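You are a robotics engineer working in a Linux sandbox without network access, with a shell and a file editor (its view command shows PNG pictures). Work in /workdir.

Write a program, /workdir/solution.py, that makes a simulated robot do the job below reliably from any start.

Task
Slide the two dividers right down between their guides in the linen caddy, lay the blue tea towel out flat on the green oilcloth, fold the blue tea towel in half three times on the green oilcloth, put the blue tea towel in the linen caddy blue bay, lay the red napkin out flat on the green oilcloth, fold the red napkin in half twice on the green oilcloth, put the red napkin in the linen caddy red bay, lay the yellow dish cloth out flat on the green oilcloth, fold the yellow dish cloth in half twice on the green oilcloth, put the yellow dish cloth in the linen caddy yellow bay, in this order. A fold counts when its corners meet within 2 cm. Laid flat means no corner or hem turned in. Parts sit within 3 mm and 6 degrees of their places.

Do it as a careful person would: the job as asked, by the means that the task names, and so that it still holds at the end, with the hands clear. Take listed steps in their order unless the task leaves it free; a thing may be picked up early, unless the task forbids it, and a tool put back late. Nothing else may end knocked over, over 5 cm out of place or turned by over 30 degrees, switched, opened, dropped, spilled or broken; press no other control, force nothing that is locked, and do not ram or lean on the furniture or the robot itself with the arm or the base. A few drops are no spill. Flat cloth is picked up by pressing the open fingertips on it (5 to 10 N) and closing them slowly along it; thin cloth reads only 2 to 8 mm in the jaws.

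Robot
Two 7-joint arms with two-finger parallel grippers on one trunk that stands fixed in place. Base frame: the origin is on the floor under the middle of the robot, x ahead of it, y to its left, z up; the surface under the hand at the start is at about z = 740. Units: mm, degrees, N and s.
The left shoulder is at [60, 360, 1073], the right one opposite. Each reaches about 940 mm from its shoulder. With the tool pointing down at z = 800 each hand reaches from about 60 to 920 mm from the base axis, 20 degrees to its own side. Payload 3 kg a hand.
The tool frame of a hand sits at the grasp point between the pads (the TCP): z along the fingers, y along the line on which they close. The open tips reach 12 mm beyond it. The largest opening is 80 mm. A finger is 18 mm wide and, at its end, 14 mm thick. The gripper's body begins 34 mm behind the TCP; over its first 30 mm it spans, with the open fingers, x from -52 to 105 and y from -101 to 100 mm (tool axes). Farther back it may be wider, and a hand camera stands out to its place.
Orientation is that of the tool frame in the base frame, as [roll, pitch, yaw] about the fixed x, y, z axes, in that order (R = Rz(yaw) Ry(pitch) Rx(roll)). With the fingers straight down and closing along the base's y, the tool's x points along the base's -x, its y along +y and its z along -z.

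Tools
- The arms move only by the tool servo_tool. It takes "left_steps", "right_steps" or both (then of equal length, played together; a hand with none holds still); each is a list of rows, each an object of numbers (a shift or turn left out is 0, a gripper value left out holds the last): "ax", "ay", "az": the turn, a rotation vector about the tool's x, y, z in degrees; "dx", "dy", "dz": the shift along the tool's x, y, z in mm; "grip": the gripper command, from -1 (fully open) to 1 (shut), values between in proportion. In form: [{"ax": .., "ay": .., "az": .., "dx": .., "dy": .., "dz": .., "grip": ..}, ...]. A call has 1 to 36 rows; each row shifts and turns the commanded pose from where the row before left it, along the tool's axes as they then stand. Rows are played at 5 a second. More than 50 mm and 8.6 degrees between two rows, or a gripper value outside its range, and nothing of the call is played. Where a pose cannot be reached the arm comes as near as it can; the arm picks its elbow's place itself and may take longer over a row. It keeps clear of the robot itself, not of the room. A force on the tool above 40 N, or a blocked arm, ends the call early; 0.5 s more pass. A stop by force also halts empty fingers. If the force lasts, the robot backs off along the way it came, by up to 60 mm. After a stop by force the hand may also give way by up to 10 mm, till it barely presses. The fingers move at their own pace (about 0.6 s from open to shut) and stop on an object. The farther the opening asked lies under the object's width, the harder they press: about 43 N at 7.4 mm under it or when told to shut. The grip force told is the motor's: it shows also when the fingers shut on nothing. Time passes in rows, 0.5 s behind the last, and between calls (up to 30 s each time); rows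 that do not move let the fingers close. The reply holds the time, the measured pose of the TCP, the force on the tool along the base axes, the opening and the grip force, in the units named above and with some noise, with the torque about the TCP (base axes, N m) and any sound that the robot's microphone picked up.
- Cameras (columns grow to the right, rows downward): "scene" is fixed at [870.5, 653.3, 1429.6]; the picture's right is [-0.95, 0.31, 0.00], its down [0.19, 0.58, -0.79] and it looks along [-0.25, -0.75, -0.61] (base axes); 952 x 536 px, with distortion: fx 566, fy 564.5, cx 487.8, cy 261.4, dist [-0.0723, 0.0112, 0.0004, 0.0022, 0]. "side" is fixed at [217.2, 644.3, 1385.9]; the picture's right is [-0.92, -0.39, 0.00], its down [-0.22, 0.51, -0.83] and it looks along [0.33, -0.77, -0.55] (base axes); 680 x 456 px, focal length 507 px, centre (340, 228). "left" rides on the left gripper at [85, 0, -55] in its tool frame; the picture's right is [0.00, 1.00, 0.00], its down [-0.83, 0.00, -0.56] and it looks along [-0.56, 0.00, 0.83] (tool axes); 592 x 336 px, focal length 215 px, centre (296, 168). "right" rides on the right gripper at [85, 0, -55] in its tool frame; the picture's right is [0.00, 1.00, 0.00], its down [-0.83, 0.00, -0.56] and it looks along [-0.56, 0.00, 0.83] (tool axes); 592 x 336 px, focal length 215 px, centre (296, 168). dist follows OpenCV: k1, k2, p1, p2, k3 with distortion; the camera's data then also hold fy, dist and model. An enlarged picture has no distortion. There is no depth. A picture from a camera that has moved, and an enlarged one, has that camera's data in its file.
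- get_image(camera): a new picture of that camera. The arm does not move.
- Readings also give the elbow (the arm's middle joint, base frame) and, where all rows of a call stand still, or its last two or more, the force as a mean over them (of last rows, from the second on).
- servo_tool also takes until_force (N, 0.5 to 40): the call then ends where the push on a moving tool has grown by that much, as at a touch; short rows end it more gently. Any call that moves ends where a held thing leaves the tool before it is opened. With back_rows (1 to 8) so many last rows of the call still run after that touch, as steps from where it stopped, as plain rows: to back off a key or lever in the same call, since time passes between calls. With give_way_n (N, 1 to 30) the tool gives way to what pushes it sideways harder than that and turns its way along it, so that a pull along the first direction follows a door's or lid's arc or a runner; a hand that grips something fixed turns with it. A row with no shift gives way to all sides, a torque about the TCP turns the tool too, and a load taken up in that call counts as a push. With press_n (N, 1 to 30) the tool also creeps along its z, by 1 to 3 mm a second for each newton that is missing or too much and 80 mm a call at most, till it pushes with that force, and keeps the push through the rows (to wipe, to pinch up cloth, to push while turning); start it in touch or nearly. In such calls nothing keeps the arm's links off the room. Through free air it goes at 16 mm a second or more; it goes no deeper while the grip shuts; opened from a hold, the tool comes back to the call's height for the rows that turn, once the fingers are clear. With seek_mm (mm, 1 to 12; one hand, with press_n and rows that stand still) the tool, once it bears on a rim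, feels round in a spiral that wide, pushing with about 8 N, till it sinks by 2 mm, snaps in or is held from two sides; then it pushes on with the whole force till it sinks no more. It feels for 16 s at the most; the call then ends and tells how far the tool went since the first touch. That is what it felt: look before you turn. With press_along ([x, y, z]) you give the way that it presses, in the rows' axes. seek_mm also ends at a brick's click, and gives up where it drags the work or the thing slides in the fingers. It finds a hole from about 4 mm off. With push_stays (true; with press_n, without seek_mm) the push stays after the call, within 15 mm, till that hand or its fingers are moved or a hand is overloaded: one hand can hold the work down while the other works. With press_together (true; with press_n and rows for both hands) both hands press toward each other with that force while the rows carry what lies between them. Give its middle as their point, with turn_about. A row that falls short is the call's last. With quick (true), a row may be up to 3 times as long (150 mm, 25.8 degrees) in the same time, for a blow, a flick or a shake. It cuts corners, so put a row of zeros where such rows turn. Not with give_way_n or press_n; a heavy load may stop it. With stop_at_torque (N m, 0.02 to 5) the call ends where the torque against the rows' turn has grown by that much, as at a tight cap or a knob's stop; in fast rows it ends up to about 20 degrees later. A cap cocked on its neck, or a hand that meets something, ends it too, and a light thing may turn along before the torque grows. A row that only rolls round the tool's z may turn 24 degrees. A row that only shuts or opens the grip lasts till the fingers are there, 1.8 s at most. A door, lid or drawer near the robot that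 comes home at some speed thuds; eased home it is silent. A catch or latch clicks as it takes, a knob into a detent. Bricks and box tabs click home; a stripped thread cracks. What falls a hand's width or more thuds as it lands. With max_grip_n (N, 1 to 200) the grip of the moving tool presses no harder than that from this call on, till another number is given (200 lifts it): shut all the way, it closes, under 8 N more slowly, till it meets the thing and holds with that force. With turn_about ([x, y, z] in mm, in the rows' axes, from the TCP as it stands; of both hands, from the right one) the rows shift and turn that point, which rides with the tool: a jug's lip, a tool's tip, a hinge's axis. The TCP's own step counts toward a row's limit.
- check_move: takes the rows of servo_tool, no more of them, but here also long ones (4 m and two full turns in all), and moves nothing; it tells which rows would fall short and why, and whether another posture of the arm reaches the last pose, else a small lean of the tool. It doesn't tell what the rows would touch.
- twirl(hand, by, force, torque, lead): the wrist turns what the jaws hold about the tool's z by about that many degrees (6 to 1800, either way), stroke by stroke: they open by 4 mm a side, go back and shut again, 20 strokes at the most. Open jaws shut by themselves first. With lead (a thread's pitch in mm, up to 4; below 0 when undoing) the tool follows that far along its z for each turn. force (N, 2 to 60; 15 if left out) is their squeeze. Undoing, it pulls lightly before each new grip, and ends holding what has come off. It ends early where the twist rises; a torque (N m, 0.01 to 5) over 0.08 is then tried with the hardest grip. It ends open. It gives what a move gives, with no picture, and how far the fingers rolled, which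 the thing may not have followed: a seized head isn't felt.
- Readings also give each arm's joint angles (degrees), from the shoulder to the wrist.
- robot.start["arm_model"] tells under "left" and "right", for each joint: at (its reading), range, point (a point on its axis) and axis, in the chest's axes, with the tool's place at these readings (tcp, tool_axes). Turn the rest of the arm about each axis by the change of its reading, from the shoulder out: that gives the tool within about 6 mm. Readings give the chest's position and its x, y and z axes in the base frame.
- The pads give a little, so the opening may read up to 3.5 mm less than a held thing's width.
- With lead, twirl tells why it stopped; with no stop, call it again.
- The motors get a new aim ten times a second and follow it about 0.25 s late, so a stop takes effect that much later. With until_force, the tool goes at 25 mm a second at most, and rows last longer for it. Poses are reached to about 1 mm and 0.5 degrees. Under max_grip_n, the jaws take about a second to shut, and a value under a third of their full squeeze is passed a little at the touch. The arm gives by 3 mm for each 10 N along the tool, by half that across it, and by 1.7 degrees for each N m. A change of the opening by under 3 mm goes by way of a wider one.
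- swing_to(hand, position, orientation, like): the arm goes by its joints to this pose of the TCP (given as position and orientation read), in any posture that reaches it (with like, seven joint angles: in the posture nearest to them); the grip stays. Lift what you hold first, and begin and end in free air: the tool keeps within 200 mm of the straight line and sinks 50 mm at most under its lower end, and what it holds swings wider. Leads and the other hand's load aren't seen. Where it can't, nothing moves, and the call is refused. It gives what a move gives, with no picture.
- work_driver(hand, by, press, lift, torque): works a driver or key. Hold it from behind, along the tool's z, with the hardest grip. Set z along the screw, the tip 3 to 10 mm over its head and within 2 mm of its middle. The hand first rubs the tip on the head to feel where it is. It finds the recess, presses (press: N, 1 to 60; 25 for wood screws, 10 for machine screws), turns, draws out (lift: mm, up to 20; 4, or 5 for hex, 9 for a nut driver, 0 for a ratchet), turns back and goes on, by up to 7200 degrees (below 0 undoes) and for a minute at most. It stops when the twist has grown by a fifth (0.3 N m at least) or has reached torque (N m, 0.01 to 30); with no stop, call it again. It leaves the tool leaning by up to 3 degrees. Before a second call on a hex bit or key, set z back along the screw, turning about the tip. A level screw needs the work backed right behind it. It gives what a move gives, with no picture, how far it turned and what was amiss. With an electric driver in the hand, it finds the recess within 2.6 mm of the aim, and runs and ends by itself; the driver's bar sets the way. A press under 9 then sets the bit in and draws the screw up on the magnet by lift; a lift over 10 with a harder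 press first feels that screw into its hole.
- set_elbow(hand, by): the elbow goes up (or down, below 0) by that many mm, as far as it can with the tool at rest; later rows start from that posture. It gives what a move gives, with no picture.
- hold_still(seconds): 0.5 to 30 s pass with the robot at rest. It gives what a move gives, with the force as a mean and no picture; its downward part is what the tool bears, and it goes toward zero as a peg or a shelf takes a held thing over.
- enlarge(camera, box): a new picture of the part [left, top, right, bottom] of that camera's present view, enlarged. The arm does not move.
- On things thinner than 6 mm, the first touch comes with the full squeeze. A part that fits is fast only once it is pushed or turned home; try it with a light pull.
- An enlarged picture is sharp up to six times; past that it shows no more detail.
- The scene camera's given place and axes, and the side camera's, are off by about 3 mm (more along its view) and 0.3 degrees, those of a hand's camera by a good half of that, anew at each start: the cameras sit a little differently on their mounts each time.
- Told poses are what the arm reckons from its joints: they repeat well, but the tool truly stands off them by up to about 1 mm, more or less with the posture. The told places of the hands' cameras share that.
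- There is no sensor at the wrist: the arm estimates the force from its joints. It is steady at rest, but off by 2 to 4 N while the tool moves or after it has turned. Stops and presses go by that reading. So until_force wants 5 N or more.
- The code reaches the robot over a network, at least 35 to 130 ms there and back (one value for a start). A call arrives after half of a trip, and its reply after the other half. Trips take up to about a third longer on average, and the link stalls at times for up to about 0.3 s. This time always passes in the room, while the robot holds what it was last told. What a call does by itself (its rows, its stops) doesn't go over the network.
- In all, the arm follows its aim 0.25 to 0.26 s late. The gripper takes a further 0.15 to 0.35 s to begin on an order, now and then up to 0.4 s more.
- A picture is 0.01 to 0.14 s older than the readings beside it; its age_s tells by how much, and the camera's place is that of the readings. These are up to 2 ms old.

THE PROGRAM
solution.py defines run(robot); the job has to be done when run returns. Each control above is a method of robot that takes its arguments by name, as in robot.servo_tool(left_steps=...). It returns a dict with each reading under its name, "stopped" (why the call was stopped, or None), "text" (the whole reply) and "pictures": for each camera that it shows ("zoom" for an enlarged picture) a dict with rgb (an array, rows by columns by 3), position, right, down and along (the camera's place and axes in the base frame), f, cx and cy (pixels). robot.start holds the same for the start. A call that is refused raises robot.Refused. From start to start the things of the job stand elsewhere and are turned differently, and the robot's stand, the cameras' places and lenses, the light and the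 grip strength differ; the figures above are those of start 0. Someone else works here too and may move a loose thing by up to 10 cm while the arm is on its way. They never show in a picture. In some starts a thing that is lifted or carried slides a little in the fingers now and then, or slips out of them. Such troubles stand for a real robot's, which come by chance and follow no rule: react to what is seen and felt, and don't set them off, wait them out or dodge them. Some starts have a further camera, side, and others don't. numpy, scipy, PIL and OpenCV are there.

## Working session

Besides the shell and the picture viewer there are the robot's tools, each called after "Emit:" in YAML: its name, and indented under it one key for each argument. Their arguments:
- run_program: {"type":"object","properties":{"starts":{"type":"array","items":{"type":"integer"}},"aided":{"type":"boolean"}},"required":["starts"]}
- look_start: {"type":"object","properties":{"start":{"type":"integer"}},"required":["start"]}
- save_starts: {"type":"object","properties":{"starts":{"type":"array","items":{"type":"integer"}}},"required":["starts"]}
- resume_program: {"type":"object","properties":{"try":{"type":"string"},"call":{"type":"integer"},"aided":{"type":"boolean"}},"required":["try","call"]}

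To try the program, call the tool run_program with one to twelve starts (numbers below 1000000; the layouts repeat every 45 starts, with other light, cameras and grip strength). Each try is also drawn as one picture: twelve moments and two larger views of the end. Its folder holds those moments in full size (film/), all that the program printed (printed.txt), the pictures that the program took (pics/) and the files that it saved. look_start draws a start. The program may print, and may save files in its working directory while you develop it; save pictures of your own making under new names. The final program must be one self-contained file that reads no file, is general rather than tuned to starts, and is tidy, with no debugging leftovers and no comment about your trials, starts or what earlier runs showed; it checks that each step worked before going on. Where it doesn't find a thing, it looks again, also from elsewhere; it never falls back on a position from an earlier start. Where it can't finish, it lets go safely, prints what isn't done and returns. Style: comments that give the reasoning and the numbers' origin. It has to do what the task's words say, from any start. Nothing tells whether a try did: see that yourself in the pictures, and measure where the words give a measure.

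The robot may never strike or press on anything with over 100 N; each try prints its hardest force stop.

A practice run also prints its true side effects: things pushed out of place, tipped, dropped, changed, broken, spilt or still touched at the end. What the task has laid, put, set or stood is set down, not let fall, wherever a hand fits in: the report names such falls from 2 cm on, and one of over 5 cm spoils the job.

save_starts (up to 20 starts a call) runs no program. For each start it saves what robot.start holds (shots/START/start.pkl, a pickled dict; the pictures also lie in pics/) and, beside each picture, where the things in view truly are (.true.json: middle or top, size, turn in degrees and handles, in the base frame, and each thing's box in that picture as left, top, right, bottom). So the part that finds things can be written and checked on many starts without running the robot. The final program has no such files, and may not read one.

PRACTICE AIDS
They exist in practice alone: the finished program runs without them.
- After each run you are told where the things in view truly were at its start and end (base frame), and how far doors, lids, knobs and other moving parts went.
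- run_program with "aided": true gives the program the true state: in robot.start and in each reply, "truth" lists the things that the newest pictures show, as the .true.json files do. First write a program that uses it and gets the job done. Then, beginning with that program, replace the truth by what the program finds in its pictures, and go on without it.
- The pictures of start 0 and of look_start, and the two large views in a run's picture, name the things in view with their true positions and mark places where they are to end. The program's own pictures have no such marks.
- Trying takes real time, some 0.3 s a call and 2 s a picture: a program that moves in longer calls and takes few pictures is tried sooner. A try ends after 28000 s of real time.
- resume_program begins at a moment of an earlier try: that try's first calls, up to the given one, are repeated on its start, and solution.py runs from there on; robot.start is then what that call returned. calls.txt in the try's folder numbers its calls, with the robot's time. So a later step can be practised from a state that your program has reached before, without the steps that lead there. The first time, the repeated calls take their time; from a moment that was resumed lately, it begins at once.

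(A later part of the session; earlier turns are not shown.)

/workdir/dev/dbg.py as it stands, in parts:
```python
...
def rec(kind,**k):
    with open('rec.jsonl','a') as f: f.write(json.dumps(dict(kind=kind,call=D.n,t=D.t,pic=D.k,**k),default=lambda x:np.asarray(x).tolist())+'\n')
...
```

```bash
cd /workdir && for r in 052 054 056 057 058 059 060 068; do echo "$r: $(ls -d runs/${r}_start* 2>/dev/null | wc -l) starts, stops: $(cat runs/${r}_start*/log.txt 2>/dev/null | grep -c 'passed its limit') pinches: $(cat runs/${r}_start*/log.txt 2>/dev/null | grep -c '] pinch')"; done; ls old/; ls old/ctx13; sed -n 20,75p runs/068_start109/log.txt | cut -c1-220
```

```text
052: 1 starts, stops: 0 pinches: 2
054: 1 starts, stops: 0 pinches: 0
056: 1 starts, stops: 1 pinches: 4
057: 1 starts, stops: 0 pinches: 3
058: 12 starts, stops: 85 pinches: 317
059: 1 starts, stops: 0 pinches: 0
060: 1 starts, stops: 0 pinches: 0
068: 12 starts, stops: 111 pinches: 333
ctx10
ctx11
ctx13
ctx4
ctx5
ctx6
ctx7
ctx8
ctx9
dev
src
65_fold_B.py
[43 t=47 r=51] seated [1.7 1.7 1.2]
[43 t=47 r=51] DONE dividers
[45 t=50 r=54] elbow right [-11.3, 0.0, 19.4, 110.6, 3.1, 92.2, 7.4]
[47 t=50 r=55] look 12 0.24 own [[474,-194,748],[471,-88,741],[552,15,741],[643,-144,742]] open 0.25 top 808.0
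[47 t=50 r=55] act shove  
[52 t=60 r=68] elbow right [-10.2, 0.1, 18.4, 110.6, 2.9, 92.1, 7.7]
[54 t=60 r=69] look 13 0.24 own [[474,-194,748],[471,-88,741],[552,15,741],[643,-144,742]] open 0.25 top 808.0
[54 t=60 r=69] act shove  
[59 t=70 r=84] elbow left [19.8, 10.0, 6.5, 98.5, 8.5, 92.4, 25.1]
[60 t=72 r=85] elbow right [-9.3, 0.1, 17.3, 110.5, 3.2, 92.2, 7.5]
[62 t=72 r=86] look 14 0.24 own [[474,-194,748],[471,-88,741],[552,15,741],[643,-144,742]] open 0.25 top 808.0
[62 t=72 r=86] act drape  
[65 t=76 r=92] bear ['z3.5 lack-1.5 f11.0']
[67 t=79 r=100] pinch 44.0 ['r z3.9 g4.8 f9.3']
[72 t=89 r=131] bear ['z3.0 lack-0.9 f8.4']
[77 t=98 r=143] elbow right [-7.7, -0.6, 15.6, 111.3, 3.5, 91.7, 7.9]
[79 t=98 r=145] look 15 0.41 own [[463,-102,741],[558,-285,741],[435,-73,741],[399,35,741]] open 0.42 top 788.0
[79 t=98 r=145] act D0.36  
[81 t=102 r=151] STOP servo_tool row 2 (right hand): the force on the tool passed its limit at 40 N  [402, 25, 757] [30, 28, 11, 138, -20, 15, -64] [474, -222, 754] [6, 25, 8, 146, -21, 11, -95]
[81 t=102 r=151] bear ['z4.6 lack3.0 f1.3', 'z2.2 lack3.0 f-2.2']
[83 t=106 r=165] pinch 44.0 ['l z4.6 g7.2 f7.3', 'r z1.8 g7.7 f5.8']
[87 t=114 r=192] taut [(6.7, 12.7), (3.4, 23.5)] 289
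[91 t=120 r=214] STOP servo_tool row 2 (right hand): the force on the tool passed its limit at 40 N  [355, 42, 757] [32, 24, 10, 146, -24, 10, -45] [353, -245, 756] [4, 17, 10, 159, -64, 16, -33]
[91 t=120 r=214] bear ['z4.9 lack2.7 f3.3', 'z3.9 lack2.7 f3.5']
[96 t=128 r=227] elbow left [19.8, 9.9, 6.2, 98.6, 8.9, 92.5, 24.7]
[98 t=128 r=228] look 16 0.51 own [[527,10,753],[383,-313,741],[395,-122,741],[341,48,741]] open 0.51 top 781.0
[98 t=128 r=228] act A0.67  
[100 t=132 r=235] STOP servo_tool row 2 (right hand): the force on the tool passed its limit at 40 N  [492, -90, 754] [32, 43, 14, 108, -19, 31, -65] [367, -291, 757] [0, 17, 12, 157, -56, 26, -11]
[100 t=132 r=235] bear ['z2.3 lack3.0 f0.3', 'z4.6 lack3.0 f0.4']
[101 t=133 r=238] STOP servo_tool row 1 (right hand): the force on the tool passed its limit at 40 N  [492, -91, 754] [32, 43, 14, 108, -19, 31, -65] [367, -290, 756] [0, 17, 12, 157, -56, 26, -11]
[102 t=136 r=244] pinch 44.0 ['l z2.2 g2.9 f1.8', 'r z4.6 g0.0 f3.6']
[105 t=139 r=252] STOP servo_tool row 2 (right hand): the force on the tool passed its limit at 40 N  [473, -78, 754] [32, 41, 14, 113, -20, 29, -63] [361, -290, 756] [1, 16, 11, 158, -56, 26, -10]
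[105 t=139 r=252] bear ['z4.2 lack3.6 f1.9']
[106 t=140 r=255] STOP servo_tool row 1 (right hand): the force on the tool passed its limit at 40 N  [473, -78, 754] [32, 41, 14, 113, -20, 29, -63] [361, -289, 757] [0, 16, 12, 158, -56, 26, -10]
[107 t=143 r=261] pinch 54.0 ['r z4.3 g2.9 f7.8']
[110 t=149 r=277] taut [(2.6, 24.0), (2.9, 6.1)] 265
[114 t=157 r=301] bear ['z2.7 lack-0.6 f6.3', 'z3.2 lack1.0 f7.2']
[120 t=164 r=313] look 17 0.69 own [[535,109,752],[541,-213,743],[329,-224,753],[366,48,741]] open 0.67 top 761.0
[120 t=164 r=313] act A0.86  
[122 t=168 r=317] bear ['z2.7 lack-0.7 f10.7', 'z2.5 lack-0.5 f0.8']
[123 t=168 r=319] STOP servo_tool row 1 (right hand): the force on the tool passed its limit at 40 N  [368, 64, 755] [32, 24, 8, 148, -19, 9, -34] [363, -213, 754] [22, 18, -1, 163, -20, -1, -48]
[124 t=174 r=329] pinch 44.0 ['l z4.1 g3.6 f3.1', 'r z2.3 g2.6 f2.6']
[126 t=178 r=340] taut [(2.9, 8.8), (2.6, 10.0)] 274
[131 t=187 r=360] elbow left [21.3, 9.8, 4.5, 98.7, 9.2, 92.4, 24.7]
[132 t=189 r=361] elbow right [-21.4, 0.5, 29.3, 110.3, 3.0, 92.3, 7.4]
[134 t=189 r=362] look 18 0.62 own [[407,3,741],[498,-252,741],[241,-250,696],[249,29,713]] open 0.64 top 767.0
[134 t=189 r=363] act in  
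[139 t=199 r=377] elbow right [-11.2, 0.0, 19.3, 110.9, 3.2, 91.7, 7.5]
[141 t=199 r=379] look 19 0.74 own [[526,1,744],[617,-248,741],[323,-247,744],[332,32,741]] open 0.73 top 764.0
[141 t=199 r=379] act A0.86  
[143 t=204 r=386] bear ['z3.3 lack-1.3 f9.0', 'z2.8 lack-0.8 f11.8']
[145 t=208 r=396] pinch 44.0 ['l z3.9 g8.6 f5.0', 'r z3.0 g10.8 f11.8']
[149 t=214 r=415] taut [(3.8, 6.3), (8.4, 16.5)] 266
[154 t=224 r=436] elbow left [21.7, 9.7, 4.2, 98.8, 9.3, 92.6, 24.8]
[156 t=224 r=437] look 20 0.60 own [[254,-13,742],[504,42,741],[491,-249,744],[255,-222,729]] open 0.63 top 766.0
[156 t=224 r=437] act in  
```

```bash
cd /workdir && cat dev/an34.py; python3 dev/an34.py 058 | cut -c1-260; echo; python3 dev/an34.py 068 | cut -c1-260
```

```text
import json,sys,glob,re,numpy as np
for d in sorted(glob.glob(f'runs/{sys.argv[1]}_start*'),key=lambda d:int(d.split('start')[1])):
    out={}; flat=set(); t0={}
    try: L=open(d+'/rec.jsonl').readlines()
    except OSError: continue
    for l in L:
        r=json.loads(l); n=r.get('name'); o=r.get('opt',{})
        if n: t0.setdefault(n,r['t'])
        if r['kind']=='look' and n not in flat:
            a=o.get('act','').rstrip('0123456789.'); a={'shove':'H','rot':'o','in':'i','wipe':'w','crimp':'c','brush':'b','drape':'d'}.get(a,a[:1])+('+' if o.get('way',0)>0 else '-' if o.get('way',0)<0 else '')+('!' if 'trouble' in o else '')
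            out.setdefault(n,[]).append(f"{a}{r['share']*100:.0f}")
        if r['kind']=='flat': out[n].append(f"FLAT{r['t']-t0[n]:.0f}s"); flat.add(n)
        if r['kind']=='fold': out[n].append(f"|M{r['layers']}:{r['errs'][1] if r['layers']==1 else r['errs'][-1]}")
        if r['kind']=='stow': out[n].append(f"|S:{r['errs'][-1] if r['errs'] else '?'}")
        if r['kind']=='redo': out[n].append('|R '+r['why'].replace('the ','')[-22:]+'|'); flat.discard(n)
        if r['kind']=='giveup': out.setdefault(n,[]).append('|X '+r['why'].replace('the ','')[-16:])
    for n,v in out.items(): print(d.split('start')[1],n[0],' '.join(v))
90 b 24 H25 d36 A+67 D-58 D+68 A-62 i77 A-71 i79 A-82 20 73 78 |X not be laid flat
90 r d!28 31 d45 D+40 A!34 D-42 A+85 A-78 i100 FLAT177s |M1:4 |M2:19 |S:49
90 y P24 14 d28 d61 D+54 A-94 c94 A-72 i98 o97 c97 A+97 o100 FLAT218s |M1:4 |M2:5 |S:21
91 b 26 H26 d32 d33 D-50 A-84 A-70 i90 A-76 i90 A-77 i89 A-76 i90 A-77 i90 A-75 i91 A-78 i90 A-82 i99 c99 99 FLAT410s |R crease is out of reach| F99 99 FLAT414s |R crease is out of reach| |X be folded neatly F99
91 r 27 28 d42 H40 H18 33 33 d46 H46 H46 D+45 A-90 w78 i99 FLAT174s |M1:13 |M2:17 |S:42
91 y P22 21 d21 d36 d43 D-45 D+50 A-90 c91 w73 i98 c100 o100 w77 i101 FLAT247s |M1:15
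93 b 25 H25 d44 D+37 D+43 A!22 d24 d28 D+46 D+47 D-48 A+62 A-57 i!71 i84 A-85 i99 FLAT366s |R crease is out of reach| F99 FLAT369s |R crease is out of reach| |X be folded neatly F99
93 r 28 27 d42 H40 H12 29 29 d42 H44 H45 A-56 H59 A!34 A-71 A+91 o86 i90 w73 i91 o94 c92 i100 FLAT291s |M1:4 |M2:80 |S:16
93 y P33 27 d39 D+36 D-42 D+50 A-93 A+89 o97 w77 i100 FLAT190s
94 b 23 H23 d35 D+25 A-59 A+86 d55 A+59 D-85 c87 87 87 w80 i93 b93 w!83 i98 FLAT274s |R crease is out of reach| F98 FLAT278s |R crease is out of reach| |X be folded neatly F98
94 r 25 33 d43 H43 H41 H22 H17 24 24 d45 H45 D-50 A!34 A-51 A+76 A-77 i96 o94 i96 w79 i98 FLAT306s |M1:2 |M2:10 |S:17
94 y P33 34 d29 H27 H28 H32 d39 H39 d60 D+49 d32 d69 A+92 o97 FLAT244s
95 b 25 H25 d31 D+54 A-96 b96 FLAT108s |M1:31 |M2:32 |M4:32 |S:95
95 r P27 30 d31 D-40 A-51 A+77 A-82 i101 FLAT149s |M1:5 |M2:14 |S:18
95 y P24 23 d50 A!48 A-61 A+89 A-!71 i101 FLAT149s |M1:4 |M2:14 |S:13
97 b 26 H26 H26 H26 d44 D+55 A-65 A+92 b91 A-85 i99 FLAT193s |R crease is out of reach| F100 FLAT196s |R crease is out of reach| |X be folded neatly F100
97 r 28 34 d34 H37 H29 H14 27 27 d19 H27 H26 d48 D!32 D+38 D-29 D-42 d45 D+47 D+28 d25 d38 D+41 d31 A+94 o76 A+87 A+77 |X not be laid flat A-80
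99 b 28 d36 D-55 A+98 c99 c99 c99 b98 w83 i100 A-79 i102 c101 FLAT227s |M1:4 |M2:14 |M4:15 |S:61
99 r P28 34 d62 A+100 c100 FLAT75s |M1:31 |M2:37 |S:31
99 y P27 26 d36 d36 D-46 A+98 FLAT111s |M1:4 |M2:11 |S:62
103 b 22 d31 A-64 D+90 w75 i93 A-84 i100 b100 FLAT123s |M1:2 |M2:12 |M4:10 |S:113
103 r P7 27 32 d48 D-55 A+95 o94 o98 w79 i102 FLAT130s |M1:4 |M2:4 |S:25
103 y P30 15 d37 A+41 A!41 A!41 A-72 A+91 o92 c92 c91 i93 c92 o94 w76 i100 FLAT265s |M1:11 |M2:33 |S:40
108 b 24 H24 H24 H24 d35 D+39 D-72 A+95 c95 c97 w82 i100 c99 w82 i100 FLAT216s |M1:10 |M2:5 |M4:5 |S:76
108 r P27 34 d42 D+51 A-96 w79 i99 FLAT102s |M1:2 |M2:118 |S:17
108 y P31 29 d48 d51 D+48 A+49 A-95 c97 w76 i99 FLAT161s |M1:8 |M2:39 |S:78
109 b 24 H24 H24 d33 D+69 A-74 i98 c98 b98 A+89 A-83 i101 FLAT189s |R crease is out of reach| F101 FLAT192s |R crease is out of reach| |X be folded neatly F101
109 r 27 30 d26 H24 H14 H10 20 20 d24 H26 H17 d!15 27 27 d31 A-46 A+43 A+38 D-46 A-71 A+90 A-77 i100 FLAT356s |M1:3 |M2:101 |S:31
109 y P26 26 d36 D+47 D!36 A-45 D+87 c93 c100 c101 A-72 i101 o100 w78 i101 FLAT281s |M1:26
119 b 26 H26 H26 d28 d37 D+50 D-31 D+36 A-69 A-82 i96 b96 A+94 b94 A-81 i100 FLAT307s |R crease is out of reach| F100 FLAT311s |R crease is out of reach| |X be folded neatly F100
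119 r 7 26 30 d!7 29 32 d39 H42 H36 H21 H12 23 23 d26 H29 d25 d40 d42 A-52 A+81 A-78 i100 FLAT305s |M1:11 |M2:191 |R napkin came out uneven| b36 H36 H36 H36 D-52 A+71 A-70 i97 FLAT494s |M1:36 |M2:186 |S:110 |R n hangs out of its bay| P38 |X be folded neatly 38

90 b 25 H24 d37 D+61 D!29 A-35 D+73 A!67 D-67 A+68 D+54 d36 D+54 A-61 A+89 D+58 A-87 A+90 A-87 i98 c98 FLAT477s |M1:5 |M2:293 |M4:296 |M4:35 |R  towel came out uneven| b14 d19 d30 D+44 A-50 D+64 D-66 D+79 A-77 i98 c99 c99 c98 FLAT868s |M1:4 |M2:290 |M4:22 |R  
91 b 26 H26 d24 d25 d25 d27 d39 D+56 A-86 A+91 A-82 i99 c98 FLAT260s |M1:6 |M2:282 |M4:25 |R  towel came out uneven| b15 d21 d40 A-50 D+56 D-60 A+90 A-85 i100 b100 FLAT560s |M1:9 |M2:288 |M4:27 |R  towel came out uneven| b16 d16 d24 d30 D+38 D-55 A+74 A-73 i10
93 b 25 H25 d!25 d35 D+54 A-90 w80 i99 c98 w82 i100 c98 w89 i100 100 b100 A+96 w87 i101 c99 c98 c98 w86 i101 |X not be laid flat b101
93 r 6 30 31 d54 H53 H43 H39 D+58 A-97 c96 o99 w84 i100 FLAT146s |M1:17 |M2:301 |M2:299 |M2:19 |S:22
93 y s34 28 d38 A+46 D+45 D+45 D+52 A-89 w75 i97 FLAT175s |M1:9 |M2:18 |S:20
94 b 23 H23 d30 D+52 D-74 A-72 i94 94 94 94 w86 i97 b97 w84 i100 c99 FLAT192s |M1:2 |M2:290 |M4:24 |R  towel came out uneven| b14 d30 A+26 D!42 D-54 A+89 D+59 D-62 D+77 A-80 i98 b98 A!29 D+42 D-47 D-47 d!19 i18 d!18 d24 d31 D!42 D+53 D-55 |X not be laid flat D
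95 b 25 H25 d27 d24 d28 D+82 A-82 i100 FLAT159s |M1:4 |M2:291 |M4:94 |R  towel came out uneven| b20 d27 d25 d45 A-58 A+96 w85 i100 c99 w84 i100 c99 c100 w84 i100 FLAT475s |M1:3 |M2:284 |M4:291 |M4:36 |R  towel came out uneven| b16 d17 d28 d35 D+58 A-91 c92 c94
97 b 26 H26 H26 d!25 d27 d50 D+92 92 92 92 b93 w85 i97 A-82 i99 FLAT216s |M1:8 |M2:293 |M4:24 |R  towel came out uneven| b14 d28 D+70 A-76 i97 96 96 97 b96 A+93 b93 A-84 i99 c98 FLAT480s |M1:2 |M2:290 |M4:22 |R  towel came out uneven| b14 d17 d38 D-!53 A-55 A+
99 b 28 d38 D+55 A-92 b95 c97 w81 i99 c100 A-82 i100 b100 A+90 b93 w83 i100 F!41 D+57 D-94 c96 c97 w83 i99 c100 |X not be laid flat w78
99 r 28 34 d45 H45 i56 H55 H55 A-75 |X not be laid flat
103 b 22 d28 A-43 D+59 D+33 D+29 A+32 D-38 d30 A!34 A-47 D!31 D+46 A-73 A+97 c99 w82 i99 c98 w82 i100 c98 w82 i100 FLAT475s |M1:35 |R  towel came out uneven| b52 A-41 A+56 A-92 A-77 i100 c98 FLAT623s |M1:4 |M2:290 |M4:105 |R  towel came out uneven| b18 d39 D-5
108 b 24 H24 H24 d47 D-52 A+91 d34 A+79 A-77 i94 w80 i94 b94 w81 i95 A+88 b87 A-77 i94 95 95 w80 i95 b94 |X not be laid flat w77
108 r 7 31 40 d33 H36 H36 i55 H55 D-63 A+96 w78 i98 FLAT142s |M1:18 |M2:43 |S:61
108 y s32 31 d53 D+71 A-72 i100 FLAT91s |M1:5 |M2:27 |S:138
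109 b 24 H24 H24 d41 D-51 A+69 A-62 i74 A-60 i79 A-63 i78 A-89 A-80 i93 b93 A+88 b89 w87 i99 99 98 98 A-85 |X not be laid flat i100
109 r 30 33 d35 H34 H28 H26 d35 A-48 A+88 w82 i93 c95 c96 96 o93 w79 i98 b98 A-69 i89 89 89 89 o84 w58 |X not be laid flat i78
109 y 29 28 d41 H39 i40 H37 H27 d29 d37 D+50 D!38 D-70 A+86
117 b 21 d30 D+45 A!36 D+66 A-59 i81 A-66 i85 A-71 i85 b85 A-82 i98 w82 i98 c98 w83 i98 c98 w83 i99 c98 b96 |X not be laid flat A+91
117 r 29 33 d42 H41 H38 H20 33 38 d61 A+77 A-64 i82 A+80 A-68 i86 86 86 86 o79 A-76 i94 A+85 86 86 86 o80 A-71 |X not be laid flat i80
117 y 26 19 d45 H43 H41 i44 H38 d32 d44 A-46 D+43 d35 d38 d38 D!38
119 b 26 H25 H26 d30 D-46 A+86 A+95 b97 c98 FLAT150s |M1:6 |M2:289 |M4:36 |R  towel came out uneven| b15 d19 d29 D!32 D-34 A-29 D+50 A-61 A-54 i61 D+54 A-55 D+53 d44 D+41 D-57 A+61 A-67 i94 w82 i99 c99 w81 i99 |X not be laid flat b99
119 r 27 31 d41 H40 H35 H33 d24 d33 D+32 D+46 D!54 D+68
```

```bash
cd /workdir && ls runs/058_start* -d; ls runs/058_start90 | grep -v "jpg\|pkl"; diff <(sed -n '/^class Pincher/,/^class Fold/p' runs/058_start90/solution.py 2>/dev/null) <(sed -n '/^class Pincher/,/^class Fold/p' solution.py) | head -150
```

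```text
runs/058_start103
runs/058_start108
runs/058_start109
runs/058_start117
runs/058_start119
runs/058_start90
runs/058_start91
runs/058_start93
runs/058_start94
runs/058_start95
runs/058_start97
runs/058_start99
calls.txt
film
film.png
grip.txt
log.txt
pics
printed.txt
rec.jsonl
solution.py
87,88c87,90
<         tip = others[others[:, 1] < others[:, 1].min() + 24].mean(0)
<         tip = others[np.linalg.norm(others - tip, axis=1).argmin()]
---
>         lowest = others[others[:, 1].argmin()]
>         # Pressed on its very tip, a heap would only be rolled up there.
>         tip = sight.others[np.linalg.norm(sight.others - lowest, axis=1) < 55].mean(0)
>         tip = sight.others[np.linalg.norm(sight.others - tip, axis=1).argmin()]
94c96
<         self.arms.move({"left": pressing.moved(vec(0, limit + 45 - tip[1]))}, speed=120)
---
>         self.arms.move({"left": pressing.moved(vec(0, limit + 30 - lowest[1]))}, speed=120)
134c136,139
<         self.arms.glide({hand: eased_reach(hand, self.arms.stance(hand).level(TABLE + 0.9 * drop), 20)}, 1.4)
---
>         # It goes straight up if the arm can, so as not to brush other things.
>         now = self.arms.stance(hand)
>         ways = [eased_reach(hand, now.moved((start - now.xy) * share).level(TABLE + 0.9 * drop), 20) for share in (0, 0.25, 0.5, 0.75, 1)]
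>         self.arms.glide({hand: next((up for up in ways if FOLDED + 20 < span_of(hand, up) < STRETCHED), ways[-1])}, 1.4)
407a413,421
>     def centre(self, frame):
>         """Slides a cloth that comes close to the oilcloth's rim to its middle. Tells whether it did."""
>         if (np.abs(frame.corners - self.bench.middle) < self.bench.half - (4, 12)).all():
>             return False
>         span = Span(frame.centre, wrap(heading(frame.normals[LEFT]), 90), 230, 0)
>         dbg_draw(facing(span, TOUCH), 'centre')                                             #DBG
>         self.drag(HANDS, span, self.bench.middle - (15, 0) - frame.centre, 90 - span.line)
>         return True
> 
507c521
<         tried, relaid, best_share, stuck, shoves = [], 0, 0.0, 0, 0
---
>         tried, relaid, best_share, stuck, shoves, mendable = [], 0, 0.0, 0, 0, 45
512,513c526
<                 if sight is None or (np.abs(sight.ring - self.bench.middle) > self.bench.half).any(-1).mean() > 0.5:
<                     self.fetch(cloth)
---
>                 if sight and (sight.ring[:, 0] < self.bench.table_edge + 5).sum() > 30 and self.draw_in(sight):
515c528,529
<                 if (sight.ring[:, 0] < self.bench.table_edge + 5).sum() > 30 and self.draw_in(sight):
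---
>                 if sight is None or (np.abs(sight.grid.xy[sight.mask] - self.bench.middle) > self.bench.half + 15).any(-1).mean() > 0.3:
>                     self.fetch(cloth)
517c531
<                 if shoves < 5:
---
>                 if shoves < 3:
533c547
<                     if worst < 45 and lengthwise and share > 0.82:
---
>                     if worst < mendable and lengthwise and share > 0.82:
538a553,555
>                         if tried.count("centre") < 2 and self.centre(frame):
>                             tried.append("centre")
>                             continue
541a559
>                     mendable = 75 if lengthwise and share > 0.85 else mendable
```

```bash
cd /workdir && cat dev/looks.py; grep "look\|act" runs/068_start93/log.txt | sed -n 9,50p | cut -c1-170; python3 dev/looks.py 068 300 look 93:4-23
```

```text
#!/usr/bin/env python3
"""looks.py run width tag starts... : one row per start"""
import sys,glob,cv2,numpy as np
run,w,tag=sys.argv[1],int(sys.argv[2]),sys.argv[3]; rows=[]; cols=int(2000//w)
for s in sys.argv[4:]:
    s,_,rng=s.partition(':'); fs=sorted(glob.glob(f'runs/{run}_start{s}/v*_{tag}.jpg'))
    if rng: a,b=map(int,rng.split('-')); fs=[f for f in fs if a<=int(f.split('/v')[-1][:3])<=b]
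    ims=[]
    for f in fs:
        im=cv2.imread(f); im=cv2.resize(im,(w,int(im.shape[0]*w/im.shape[1])),interpolation=cv2.INTER_AREA); cv2.putText(im,s+':'+f.split('/v')[-1][:3].lstrip('0'),(2,12),0,0.4,(0,255,255)); ims.append(im)
    for i in range(0,len(ims),cols):
        r=ims[i:i+cols]; H=max(x.shape[0] for x in r); rows.append(np.hstack([np.pad(x,((0,H-x.shape[0]),(0,0),(0,0))) for x in r]))
W=max(r.shape[1] for r in rows); cv2.imwrite('view/a.png',np.vstack([np.pad(r,((0,0),(0,W-r.shape[1]),(0,0))) for r in rows]))
[104 t=138 r=238] look 19 0.54 own [[702,-285,742],[430,-16,753],[570,118,742],[507,-91,741]] open 0.54 top 770.0
[104 t=138 r=238] act A1.00  
[119 t=163 r=286] look 20 0.90 own [[444,-302,741],[394,83,741],[680,118,752],[696,-294,743]] open 0.89 top 757.0
[119 t=163 r=286] act wipe [0.3 2.  0.5 0. ] [4. 6. 4. 0.]
[126 t=174 r=299] look 21 0.80 own [[355,-306,740],[342,88,730],[588,107,752],[576,-301,743]] open 0.81 top 769.0
[126 t=174 r=299] act in  
[132 t=183 r=310] look 22 0.99 own [[418,-326,741],[425,78,757],[712,77,752],[699,-331,743]] open 0.98 top 757.0
[132 t=183 r=310] act crimp [1.3 2.  4.6 0.2] [ 2.  3.  4. 11.]
[142 t=199 r=335] look 23 0.98 own [[427,-321,741],[425,78,757],[712,77,752],[698,-330,743]] open 0.97 top 757.0
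[142 t=199 r=335] act wipe [1.  2.3 4.9 1.6] [ 2.  3.  5. 21.]
[148 t=208 r=350] look 24 0.82 own [[352,-293,694],[346,106,685],[587,115,752],[588,-293,743]] open 0.82 top 752.0
[148 t=208 r=350] act in  
[154 t=218 r=362] look 25 1.00 own [[422,-323,741],[421,81,753],[710,84,752],[712,-323,743]] open 0.99 top 753.0
[154 t=218 r=362] act crimp [0.1 1.7 2.9 1.1] [ 1.  3.  3. 10.]
[165 t=235 r=385] look 26 0.98 own [[446,-313,741],[421,79,753],[709,83,751],[707,-323,742]] open 0.97 top 754.0
[165 t=235 r=385] act wipe [1.2 1.6 3.3 1.9] [ 1.  3.  3. 23.]
[171 t=243 r=399] look 27 0.89 own [[366,-295,742],[345,98,679],[576,134,752],[629,-272,743]] open 0.89 top 753.0
[171 t=243 r=399] act in  
[177 t=252 r=409] look 28 1.00 own [[459,-319,741],[388,74,753],[674,113,752],[727,-294,743]] open 0.99 top 754.0
[179 t=252 r=410] look 28 1.00 own [[459,-319,741],[388,74,753],[674,113,752],[727,-294,743]] open 0.99 top 754.0
[179 t=252 r=410] act brush [0.9 2.2 2.5 3.1] [ 2.  3.  2. 21.]
[181 t=252 r=411] look 29 1.00 own [[459,-319,741],[388,74,753],[674,113,752],[727,-294,743]] open 0.99 top 754.0
[181 t=252 r=411] act A1.54 [1.1 2.  2.4 3.2] [ 2.  3.  2. 21.]
[196 t=277 r=459] look 30 0.96 own [[431,-303,741],[426,106,752],[720,106,744],[719,-299,742]] open 0.94 top 760.0
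[196 t=277 r=459] act wipe [0.4 0.6 2.5 0.2] [ 0.  2.  2. 11.]
[202 t=287 r=472] look 31 0.87 own [[358,-294,711],[341,112,704],[609,111,746],[599,-300,743]] open 0.88 top 746.0
[202 t=287 r=472] act in  
[208 t=296 r=483] look 32 1.01 own [[425,-321,741],[434,86,752],[727,81,745],[714,-331,743]] open 0.99 top 752.0
[208 t=296 r=483] act crimp [0.2 0.8 3.2 1.8] [ 1.  2.  3. 10.]
[218 t=312 r=504] look 33 0.99 own [[441,-317,741],[433,81,752],[725,80,745],[708,-331,743]] open 0.98 top 754.0
[218 t=312 r=504] act crimp [0.8 0.  2.5 3.4] [ 2.  3.  2. 24.]
[229 t=329 r=527] look 34 0.98 own [[451,-305,741],[432,81,752],[724,79,745],[707,-332,743]] open 0.98 top 755.0
[229 t=329 r=527] act crimp [0.8 0.2 2.7 2.6] [ 1.  3.  2. 23.]
[239 t=344 r=547] look 35 0.98 own [[449,-323,741],[432,80,752],[723,78,745],[705,-333,743]] open 0.97 top 754.0
[239 t=344 r=547] act wipe [0.2 0.  2.9 1.3] [ 1.  4.  3. 25.]
[245 t=353 r=561] look 36 0.86 own [[355,-299,720],[349,104,683],[589,122,745],[606,-290,743]] open 0.86 top 746.0
[245 t=353 r=561] act in  
[251 t=362 r=572] look 37 1.01 own [[443,-324,741],[416,83,752],[708,101,746],[725,-312,743]] open 1.0 top 752.0
[251 t=362 r=572] act brush [0.1 0.6 3.1 0.3] [ 1.  2.  3. 14.]
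[255 t=365 r=575] look 38 1.01 own [[443,-324,741],[416,83,752],[708,101,746],[725,-312,743]] open 1.0 top 752.0
[266 t=380 r=587] look 38 0.06 own [[523,166,741],[598,258,774],[516,383,750],[432,151,747]] open 0.32 top 784.0
[268 t=381 r=588] look 38 0.30 own [[523,166,741],[598,258,774],[516,383,750],[432,151,747]] open 0.32 top 784.0
```

View /workdir/view/a.png

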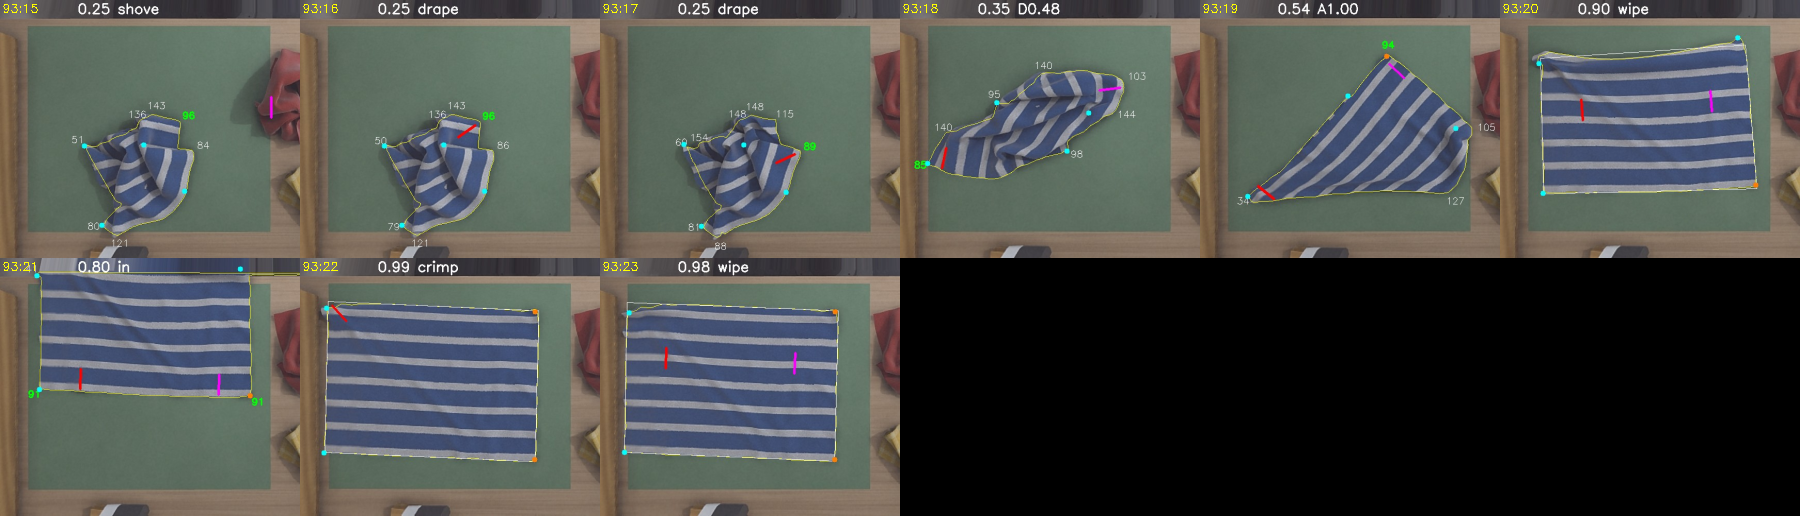

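```bash
cd /workdir && cat > dev/an70.py <<'E'
import json,sys,glob,numpy as np
np.set_printoptions(precision=0,suppress=True,linewidth=220)
# per fold: corners after, in the frame of the bundle (u along far-normal, v along left), sorted by height
for run in sys.argv[1].split(','):
  for d in sorted(glob.glob(f'runs/{run}_start*'),key=lambda d:int(d.split('start')[1])):
    for l in open(d+'/rec.jsonl'):
        r=json.loads(l)
        if r['kind']!='fold' or r['name'] not in sys.argv[2]: continue
        c=np.array(r['after']); C=np.array(r['c1']); o=r['opt']
        if not len(c): continue
        u=(C[0]+C[1]-C[2]-C[3]); u/=np.linalg.norm(u); v=np.array([-u[1],u[0]]); m=C.mean(0)
        q=np.c_[(c[:,:2]-m)@u,(c[:,:2]-m)@v,c[:,2]-740]
        print(d.split('start')[1],r['pic'],r['name'][0],'M',r['layers'],'L',np.array(r['l1']),' '.join(f'({a:.0f},{b:.0f},{z:.0f})' for a,b,z in q),'g',o.get('gaps'),'ov',o.get('over'),'e',r['errs'][1],r['errs'][-1])
E
python3 dev/an70.py 068 blue; python3 dev/an70.py 068 red,yellow
```

```text
90 40 b M 1 L [293. 205. 297. 205.] (-97,149,2) (-102,147,1) (-97,-149,2) (-98,-144,8) g [2.8, 3.2] ov None e 5 298
90 48 b M 2 L [309. 102. 298. 123.] (45,154,9) (43,151,12) (50,-139,23) (58,-135,12) g [2.4, 4.0] ov 22 e 9 293
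90 53 b M 4 L [101. 296. 126. 302.] (153,-43,9) (148,-41,12) (-144,-42,19) (-141,-53,1) g [2.8] ov 19 e 12 296
90 59 b M 4 L [115. 140. 114. 167.] (60,-57,9) (55,-56,10) (84,-35,5) (67,-48,20) g [3.6] ov 22 e 11 35
90 79 b M 1 L [297. 207. 294. 206.] (-98,-146,6) (-95,-144,9) (-98,146,18) (-100,146,1) g [2.8, 2.4] ov None e 4 292
90 87 b M 2 L [300.  99. 297. 114.] (53,-139,13) (65,-133,10) (47,151,5) (38,146,20) g [2.8, 3.2] ov 19 e 13 290
90 93 b M 4 L [104. 146. 108. 157.] (79,-37,14) (63,-52,18) (74,-48,6) (70,-42,13) g [4.0] ov 19 e 10 22
91 29 b M 1 L [294. 209. 294. 207.] (-100,-150,2) (-99,-147,4) (-97,148,6) (-101,143,5) g [2.4, 2.2] ov None e 6 298
91 37 b M 2 L [293. 121. 297. 124.] (50,-141,17) (65,-142,1) (64,141,5) (49,138,14) g [3.4, 3.9] ov 22 e 15 282
91 43 b M 4 L [122. 149. 123. 163.] (79,-48,4) (65,-64,14) (66,-57,4) (55,-54,6) g [4.0] ov 22 e 12 25
91 59 b M 1 L [298. 208. 299. 208.] (-100,-149,3) (-100,-144,1) (-99,149,7) (-96,141,7) g [3.0, 3.4] ov None e 9 298
91 67 b M 2 L [295. 122. 299. 122.] (61,-146,1) (47,-142,5) (39,141,25) (54,142,8) g [3.4, 3.0] ov 22 e 15 288
91 73 b M 4 L [130. 157. 121. 163.] (70,-65,8) (79,-47,2) (62,-46,1) (53,-56,5) g [4.3] ov 19 e 17 27
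94 29 b M 1 L [299. 206. 299. 205.] (-100,149,3) (-99,147,1) (-99,-146,3) (-100,-146,7) g [2.9, 2.9] ov None e 2 295
94 37 b M 2 L [299. 108. 303. 116.] (59,145,7) (43,146,8) (48,-143,8) (63,-143,1) g [3.2, 2.9] ov 19 e 16 290
94 43 b M 4 L [114. 146. 119. 155.] (71,-58,5) (70,-41,7) (79,-36,10) (73,-51,11) g [4.6] ov 22 e 11 24
95 24 b M 1 L [299. 208. 295. 208.] (-102,146,8) (-101,146,6) (-100,-146,1) (-97,-144,9) g [2.4, 2.9] ov None e 4 292
95 32 b M 2 L [297. 122. 305. 109.] (60,143,1) (45,133,15) (47,-148,10) (55,-144,1) g [3.6, 2.9] ov 19 e 19 291
95 38 b M 4 L [221. 153. 123. 168.] (81,-19,1) (71,-11,3) (55,-87,1) (35,-98,8) g [3.6] ov 22 e 23 94
95 59 b M 1 L [298. 208. 296. 208.] (-103,147,11) (-102,145,9) (-100,-146,1) (-97,-145,8) g [2.4, 2.6] ov None e 3 293
95 67 b M 2 L [298. 114. 307. 123.] (56,147,3) (36,134,24) (49,-135,17) (64,-137,11) g [3.6, 3.8] ov 22 e 24 284
95 72 b M 4 L [118. 296. 122. 299.] (149,-55,3) (132,-41,21) (-141,-41,17) (-142,-58,9) g [2.6] ov 19 e 22 291
95 78 b M 4 L [129. 148. 121. 162.] (62,-63,4) (45,-51,20) (77,-34,8) (63,-53,23) g [4.6] ov 22 e 18 36
97 32 b M 1 L [295. 206. 295. 206.] (-97,-144,7) (-98,-142,6) (-100,153,1) (-100,145,5) g [2.9, 3.1] ov None e 8 297
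97 40 b M 2 L [302. 108. 304. 110.] (67,-138,1) (56,-135,5) (40,153,4) (53,142,3) g [3.1, 2.7] ov 22 e 18 293
97 46 b M 4 L [117. 149. 111. 158.] (76,-54,8) (79,-42,7) (77,-30,6) (67,-45,3) g [4.4] ov 19 e 12 24
97 63 b M 1 L [295. 207. 294. 205.] (-99,147,3) (-99,149,1) (-98,-145,2) (-98,-146,4) g [2.3, 2.9] ov None e 2 295
97 71 b M 2 L [303. 112. 302. 116.] (51,149,6) (28,149,16) (60,-126,6) (72,-137,1) g [4.0, 3.8] ov 22 e 23 290
97 77 b M 4 L [107. 150. 125. 152.] (73,-54,2) (74,-32,11) (73,-39,13) (77,-51,16) g [4.2] ov 22 e 7 22
97 98 b M 1 L [293. 208. 295. 206.] (-96,-143,5) (-92,-136,15) (-101,150,6) (-100,147,4) g [2.5, 2.7] ov None e 8 293
97 106 b M 2 L [297. 105. 302. 113.] (53,-141,13) (63,-131,1) (53,149,8) (44,145,9) g [2.7, 3.1] ov 19 e 13 290
97 112 b M 4 L [108. 152. 110. 163.] (83,-36,9) (65,-49,20) (68,-47,3) (65,-37,5) g [4.2] ov 19 e 10 22
103 42 b M 1 L [290. 221. 302. 204.] (-109,139,6) (-75,147,11) (-96,-143,5) (-95,-151,13) g [2.3, 2.3] ov None e 35 298
103 55 b M 1 L [294. 207. 295. 205.] (-98,145,11) (-99,144,9) (-100,-151,1) (-97,-148,10) g [2.6, 3.6] ov None e 4 296
103 63 b M 2 L [291. 121. 299. 119.] (61,140,1) (21,111,26) (1,-137,42) (52,-150,4) g [4.0, 4.3] ov 22 e 52 290
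103 69 b M 4 L [199. 144. 127. 159.] (80,-20,1) (41,6,5) (74,-35,1) (47,-99,12) g [4.0] ov 22 e 46 105
103 85 b M 1 L [296. 209. 294. 207.] (-101,144,11) (-102,142,8) (-98,-150,1) (-96,-150,11) g [3.0, 2.6] ov None e 2 294
103 93 b M 2 L [302. 105. 296.  90.] (56,130,21) (31,124,25) (20,-146,29) (48,-144,25) g [4.3, 5.0] ov 22 e 28 278
103 99 b M 4 L [120. 152.  87. 167.] (54,-44,8) (51,-12,8) (81,-20,1) (70,-30,1) g [4.3] ov 19 e 21 36
119 25 b M 1 L [294. 205. 296. 206.] (-101,148,16) (-98,143,9) (-99,-144,8) (-99,-144,10) g [2.3, 2.3] ov None e 6 292
119 33 b M 2 L [307. 106. 300. 127.] (56,152,4) (38,149,6) (44,-135,15) (64,-137,4) g [3.6, 4.3] ov 19 e 20 289
119 39 b M 4 L [126. 149. 118. 154.] (78,-44,4) (73,-28,4) (66,-43,12) (59,-61,5) g [4.0] ov 19 e 17 36
93 53 r M 1 L [291. 148. 298. 147.] (-65,-154,1) (-75,143,1) (-59,149,1) (-62,-141,9) g [2.2, 1.9] ov None e 17 303
93 58 r M 2 L [148. 293. 146. 298.] (150,-71,1) (-147,-71,1) (-151,-59,1) (139,-68,9) g [2.2] ov 19 e 13 301
93 63 r M 2 L [147. 293. 145. 296.] (149,-72,1) (-147,-71,1) (-149,-60,1) (139,-69,9) g [2.2] ov 22 e 11 299
93 69 r M 2 L [143. 130. 148. 144.] (65,-74,1) (64,-66,25) (74,-66,19) (57,-74,7) g [3.0] ov 25 e 8 19
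93 90 y M 1 L [250. 127. 262. 126.] (-57,-135,7) (-57,-128,7) (-59,129,5) (-58,120,2) g [2.9, 3.2] ov None e 9 264
93 96 y M 2 L [124. 129. 126. 135.] (68,-65,6) (60,-66,7) (68,-59,10) (50,-60,10) g [3.2] ov 22 e 8 18
108 50 r M 1 L [287. 146. 298. 146.] (-72,147,1) (-73,-133,12) (-69,-151,5) (-73,144,1) g [2.4, 1.9] ov None e 18 298
108 56 r M 2 L [147. 130. 151. 162.] (82,-59,13) (50,-74,6) (58,-72,3) (39,-60,21) g [2.7] ov 22 e 18 43
108 76 y M 1 L [262. 128. 257. 129.] (-64,129,1) (-64,124,3) (-61,-127,2) (-62,-126,1) g [2.7, 3.0] ov None e 5 256
108 82 y M 2 L [125. 139. 134. 143.] (61,-61,16) (62,-56,14) (39,-63,2) (36,-65,1) g [3.2] ov 22 e 5 27
```

```bash
cd /workdir && python3 dev/looks.py 068 250 look 99 108:10-40
```

```text
(no output)
```

View /workdir/view/a.png

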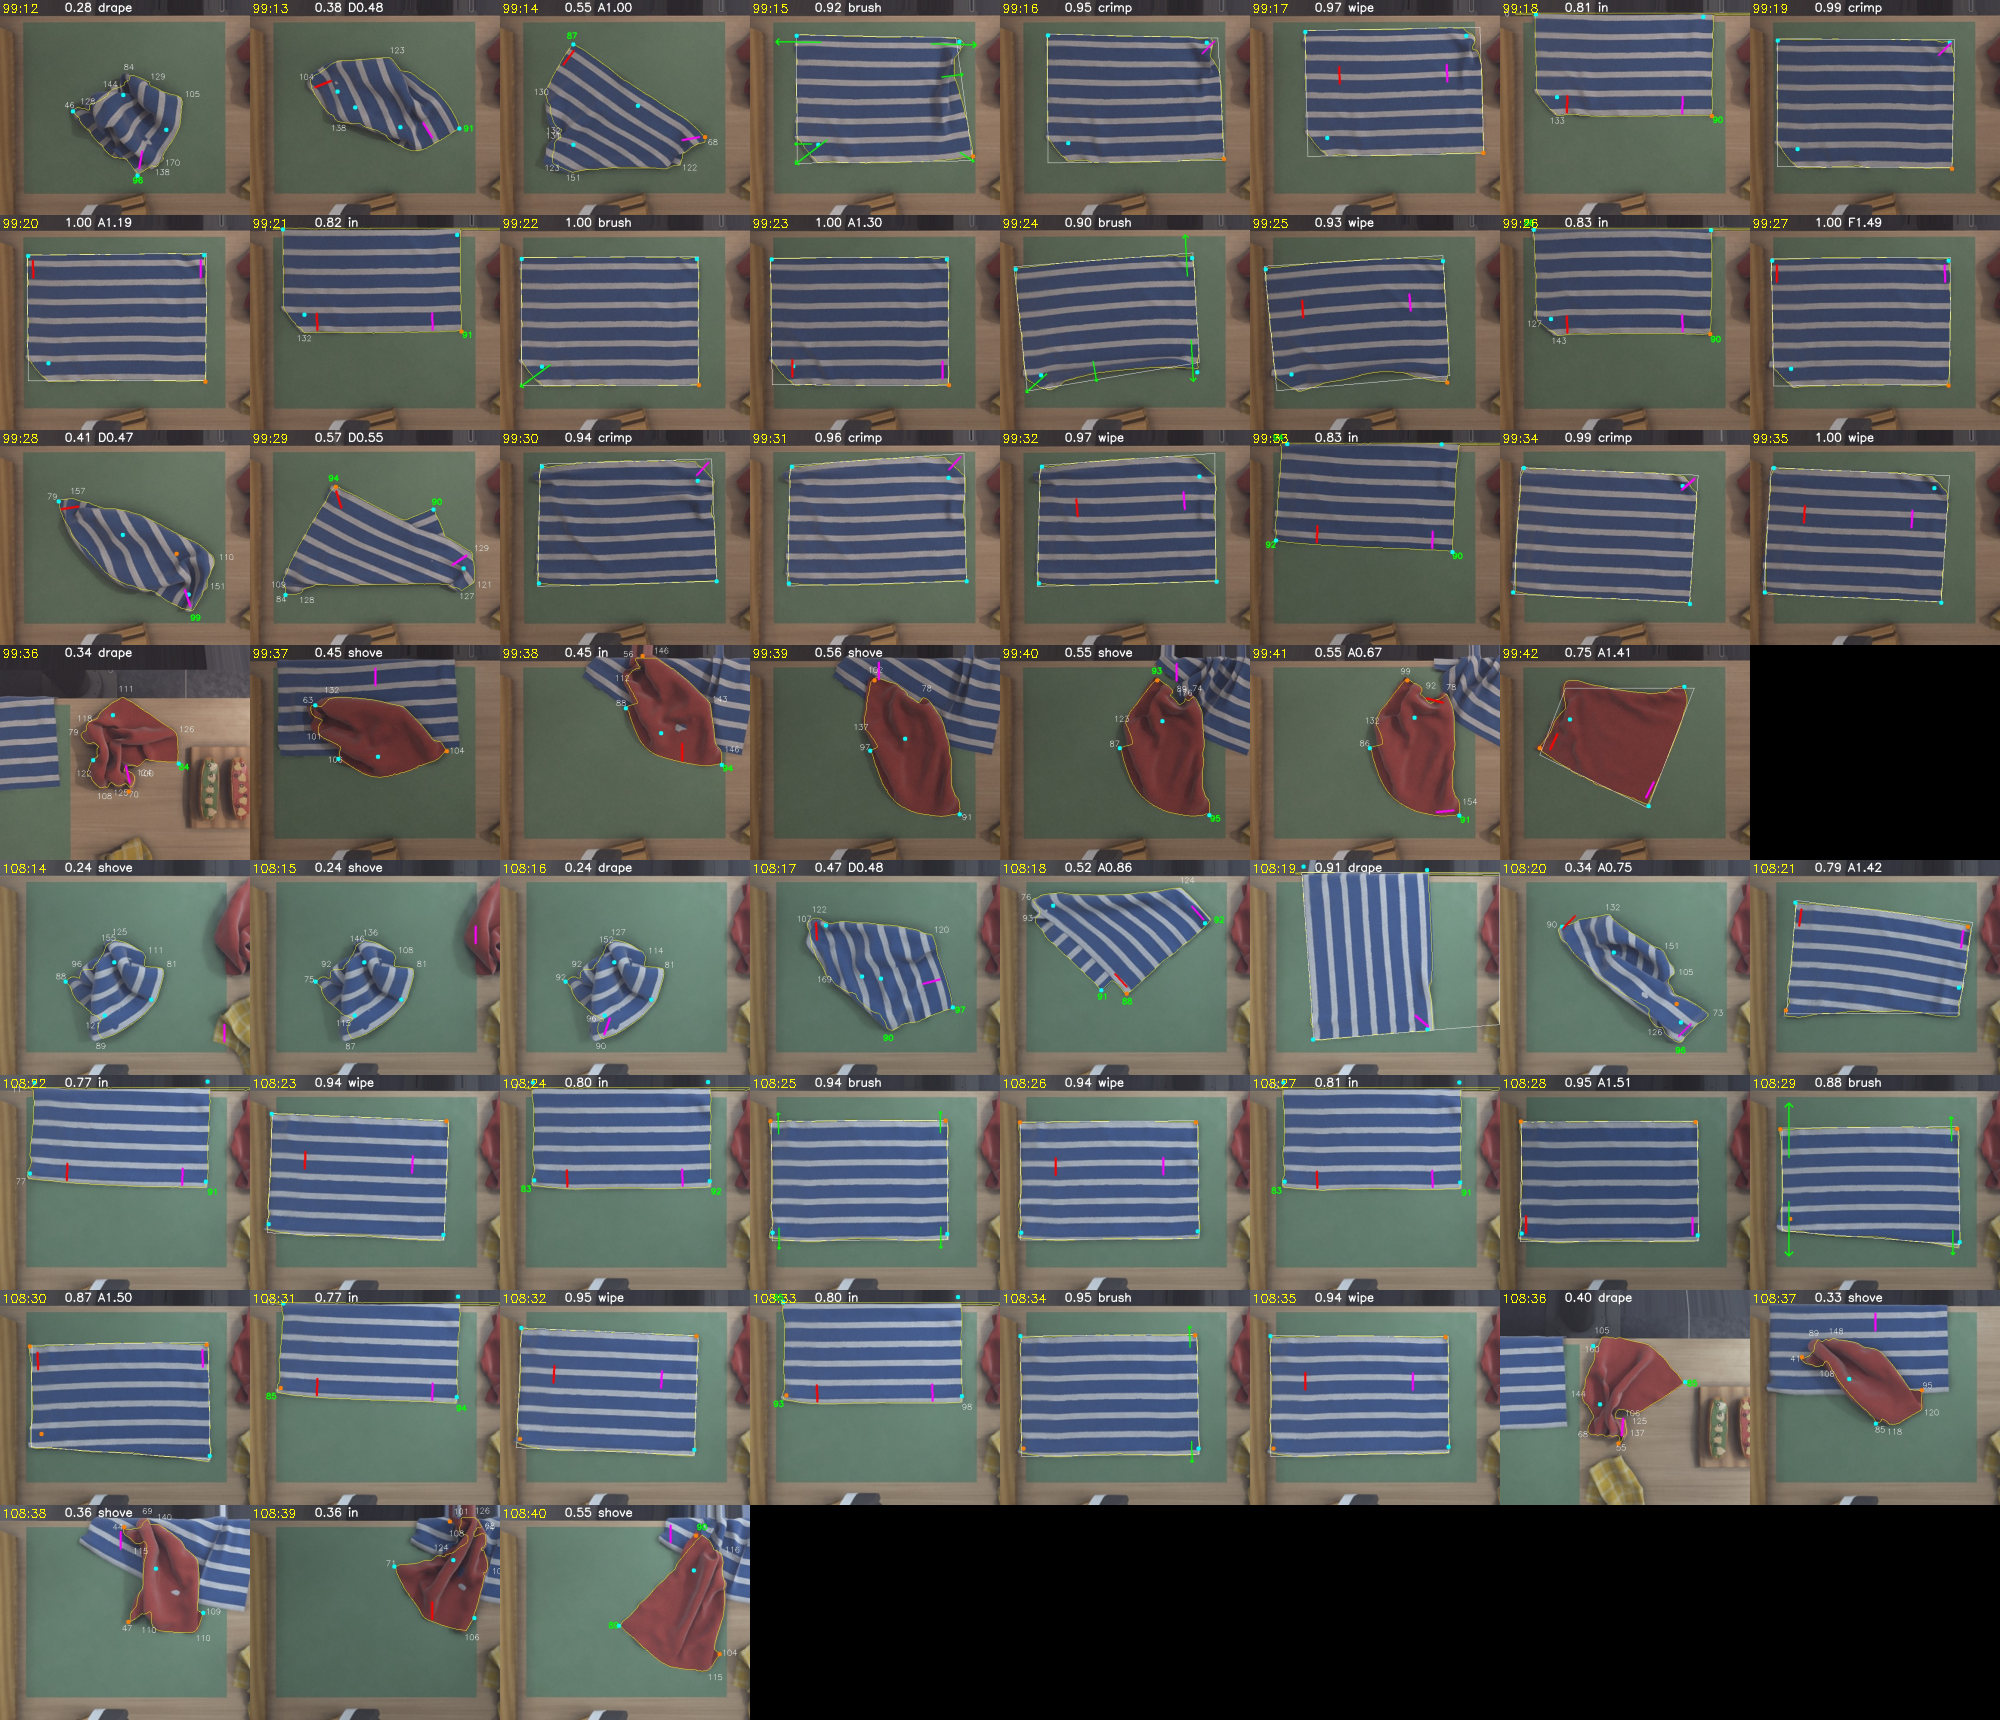

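```bash
cd /workdir && python3 dev/looks.py 068 222 look 109:13-60 117:13-60
```

```text
(no output)
```

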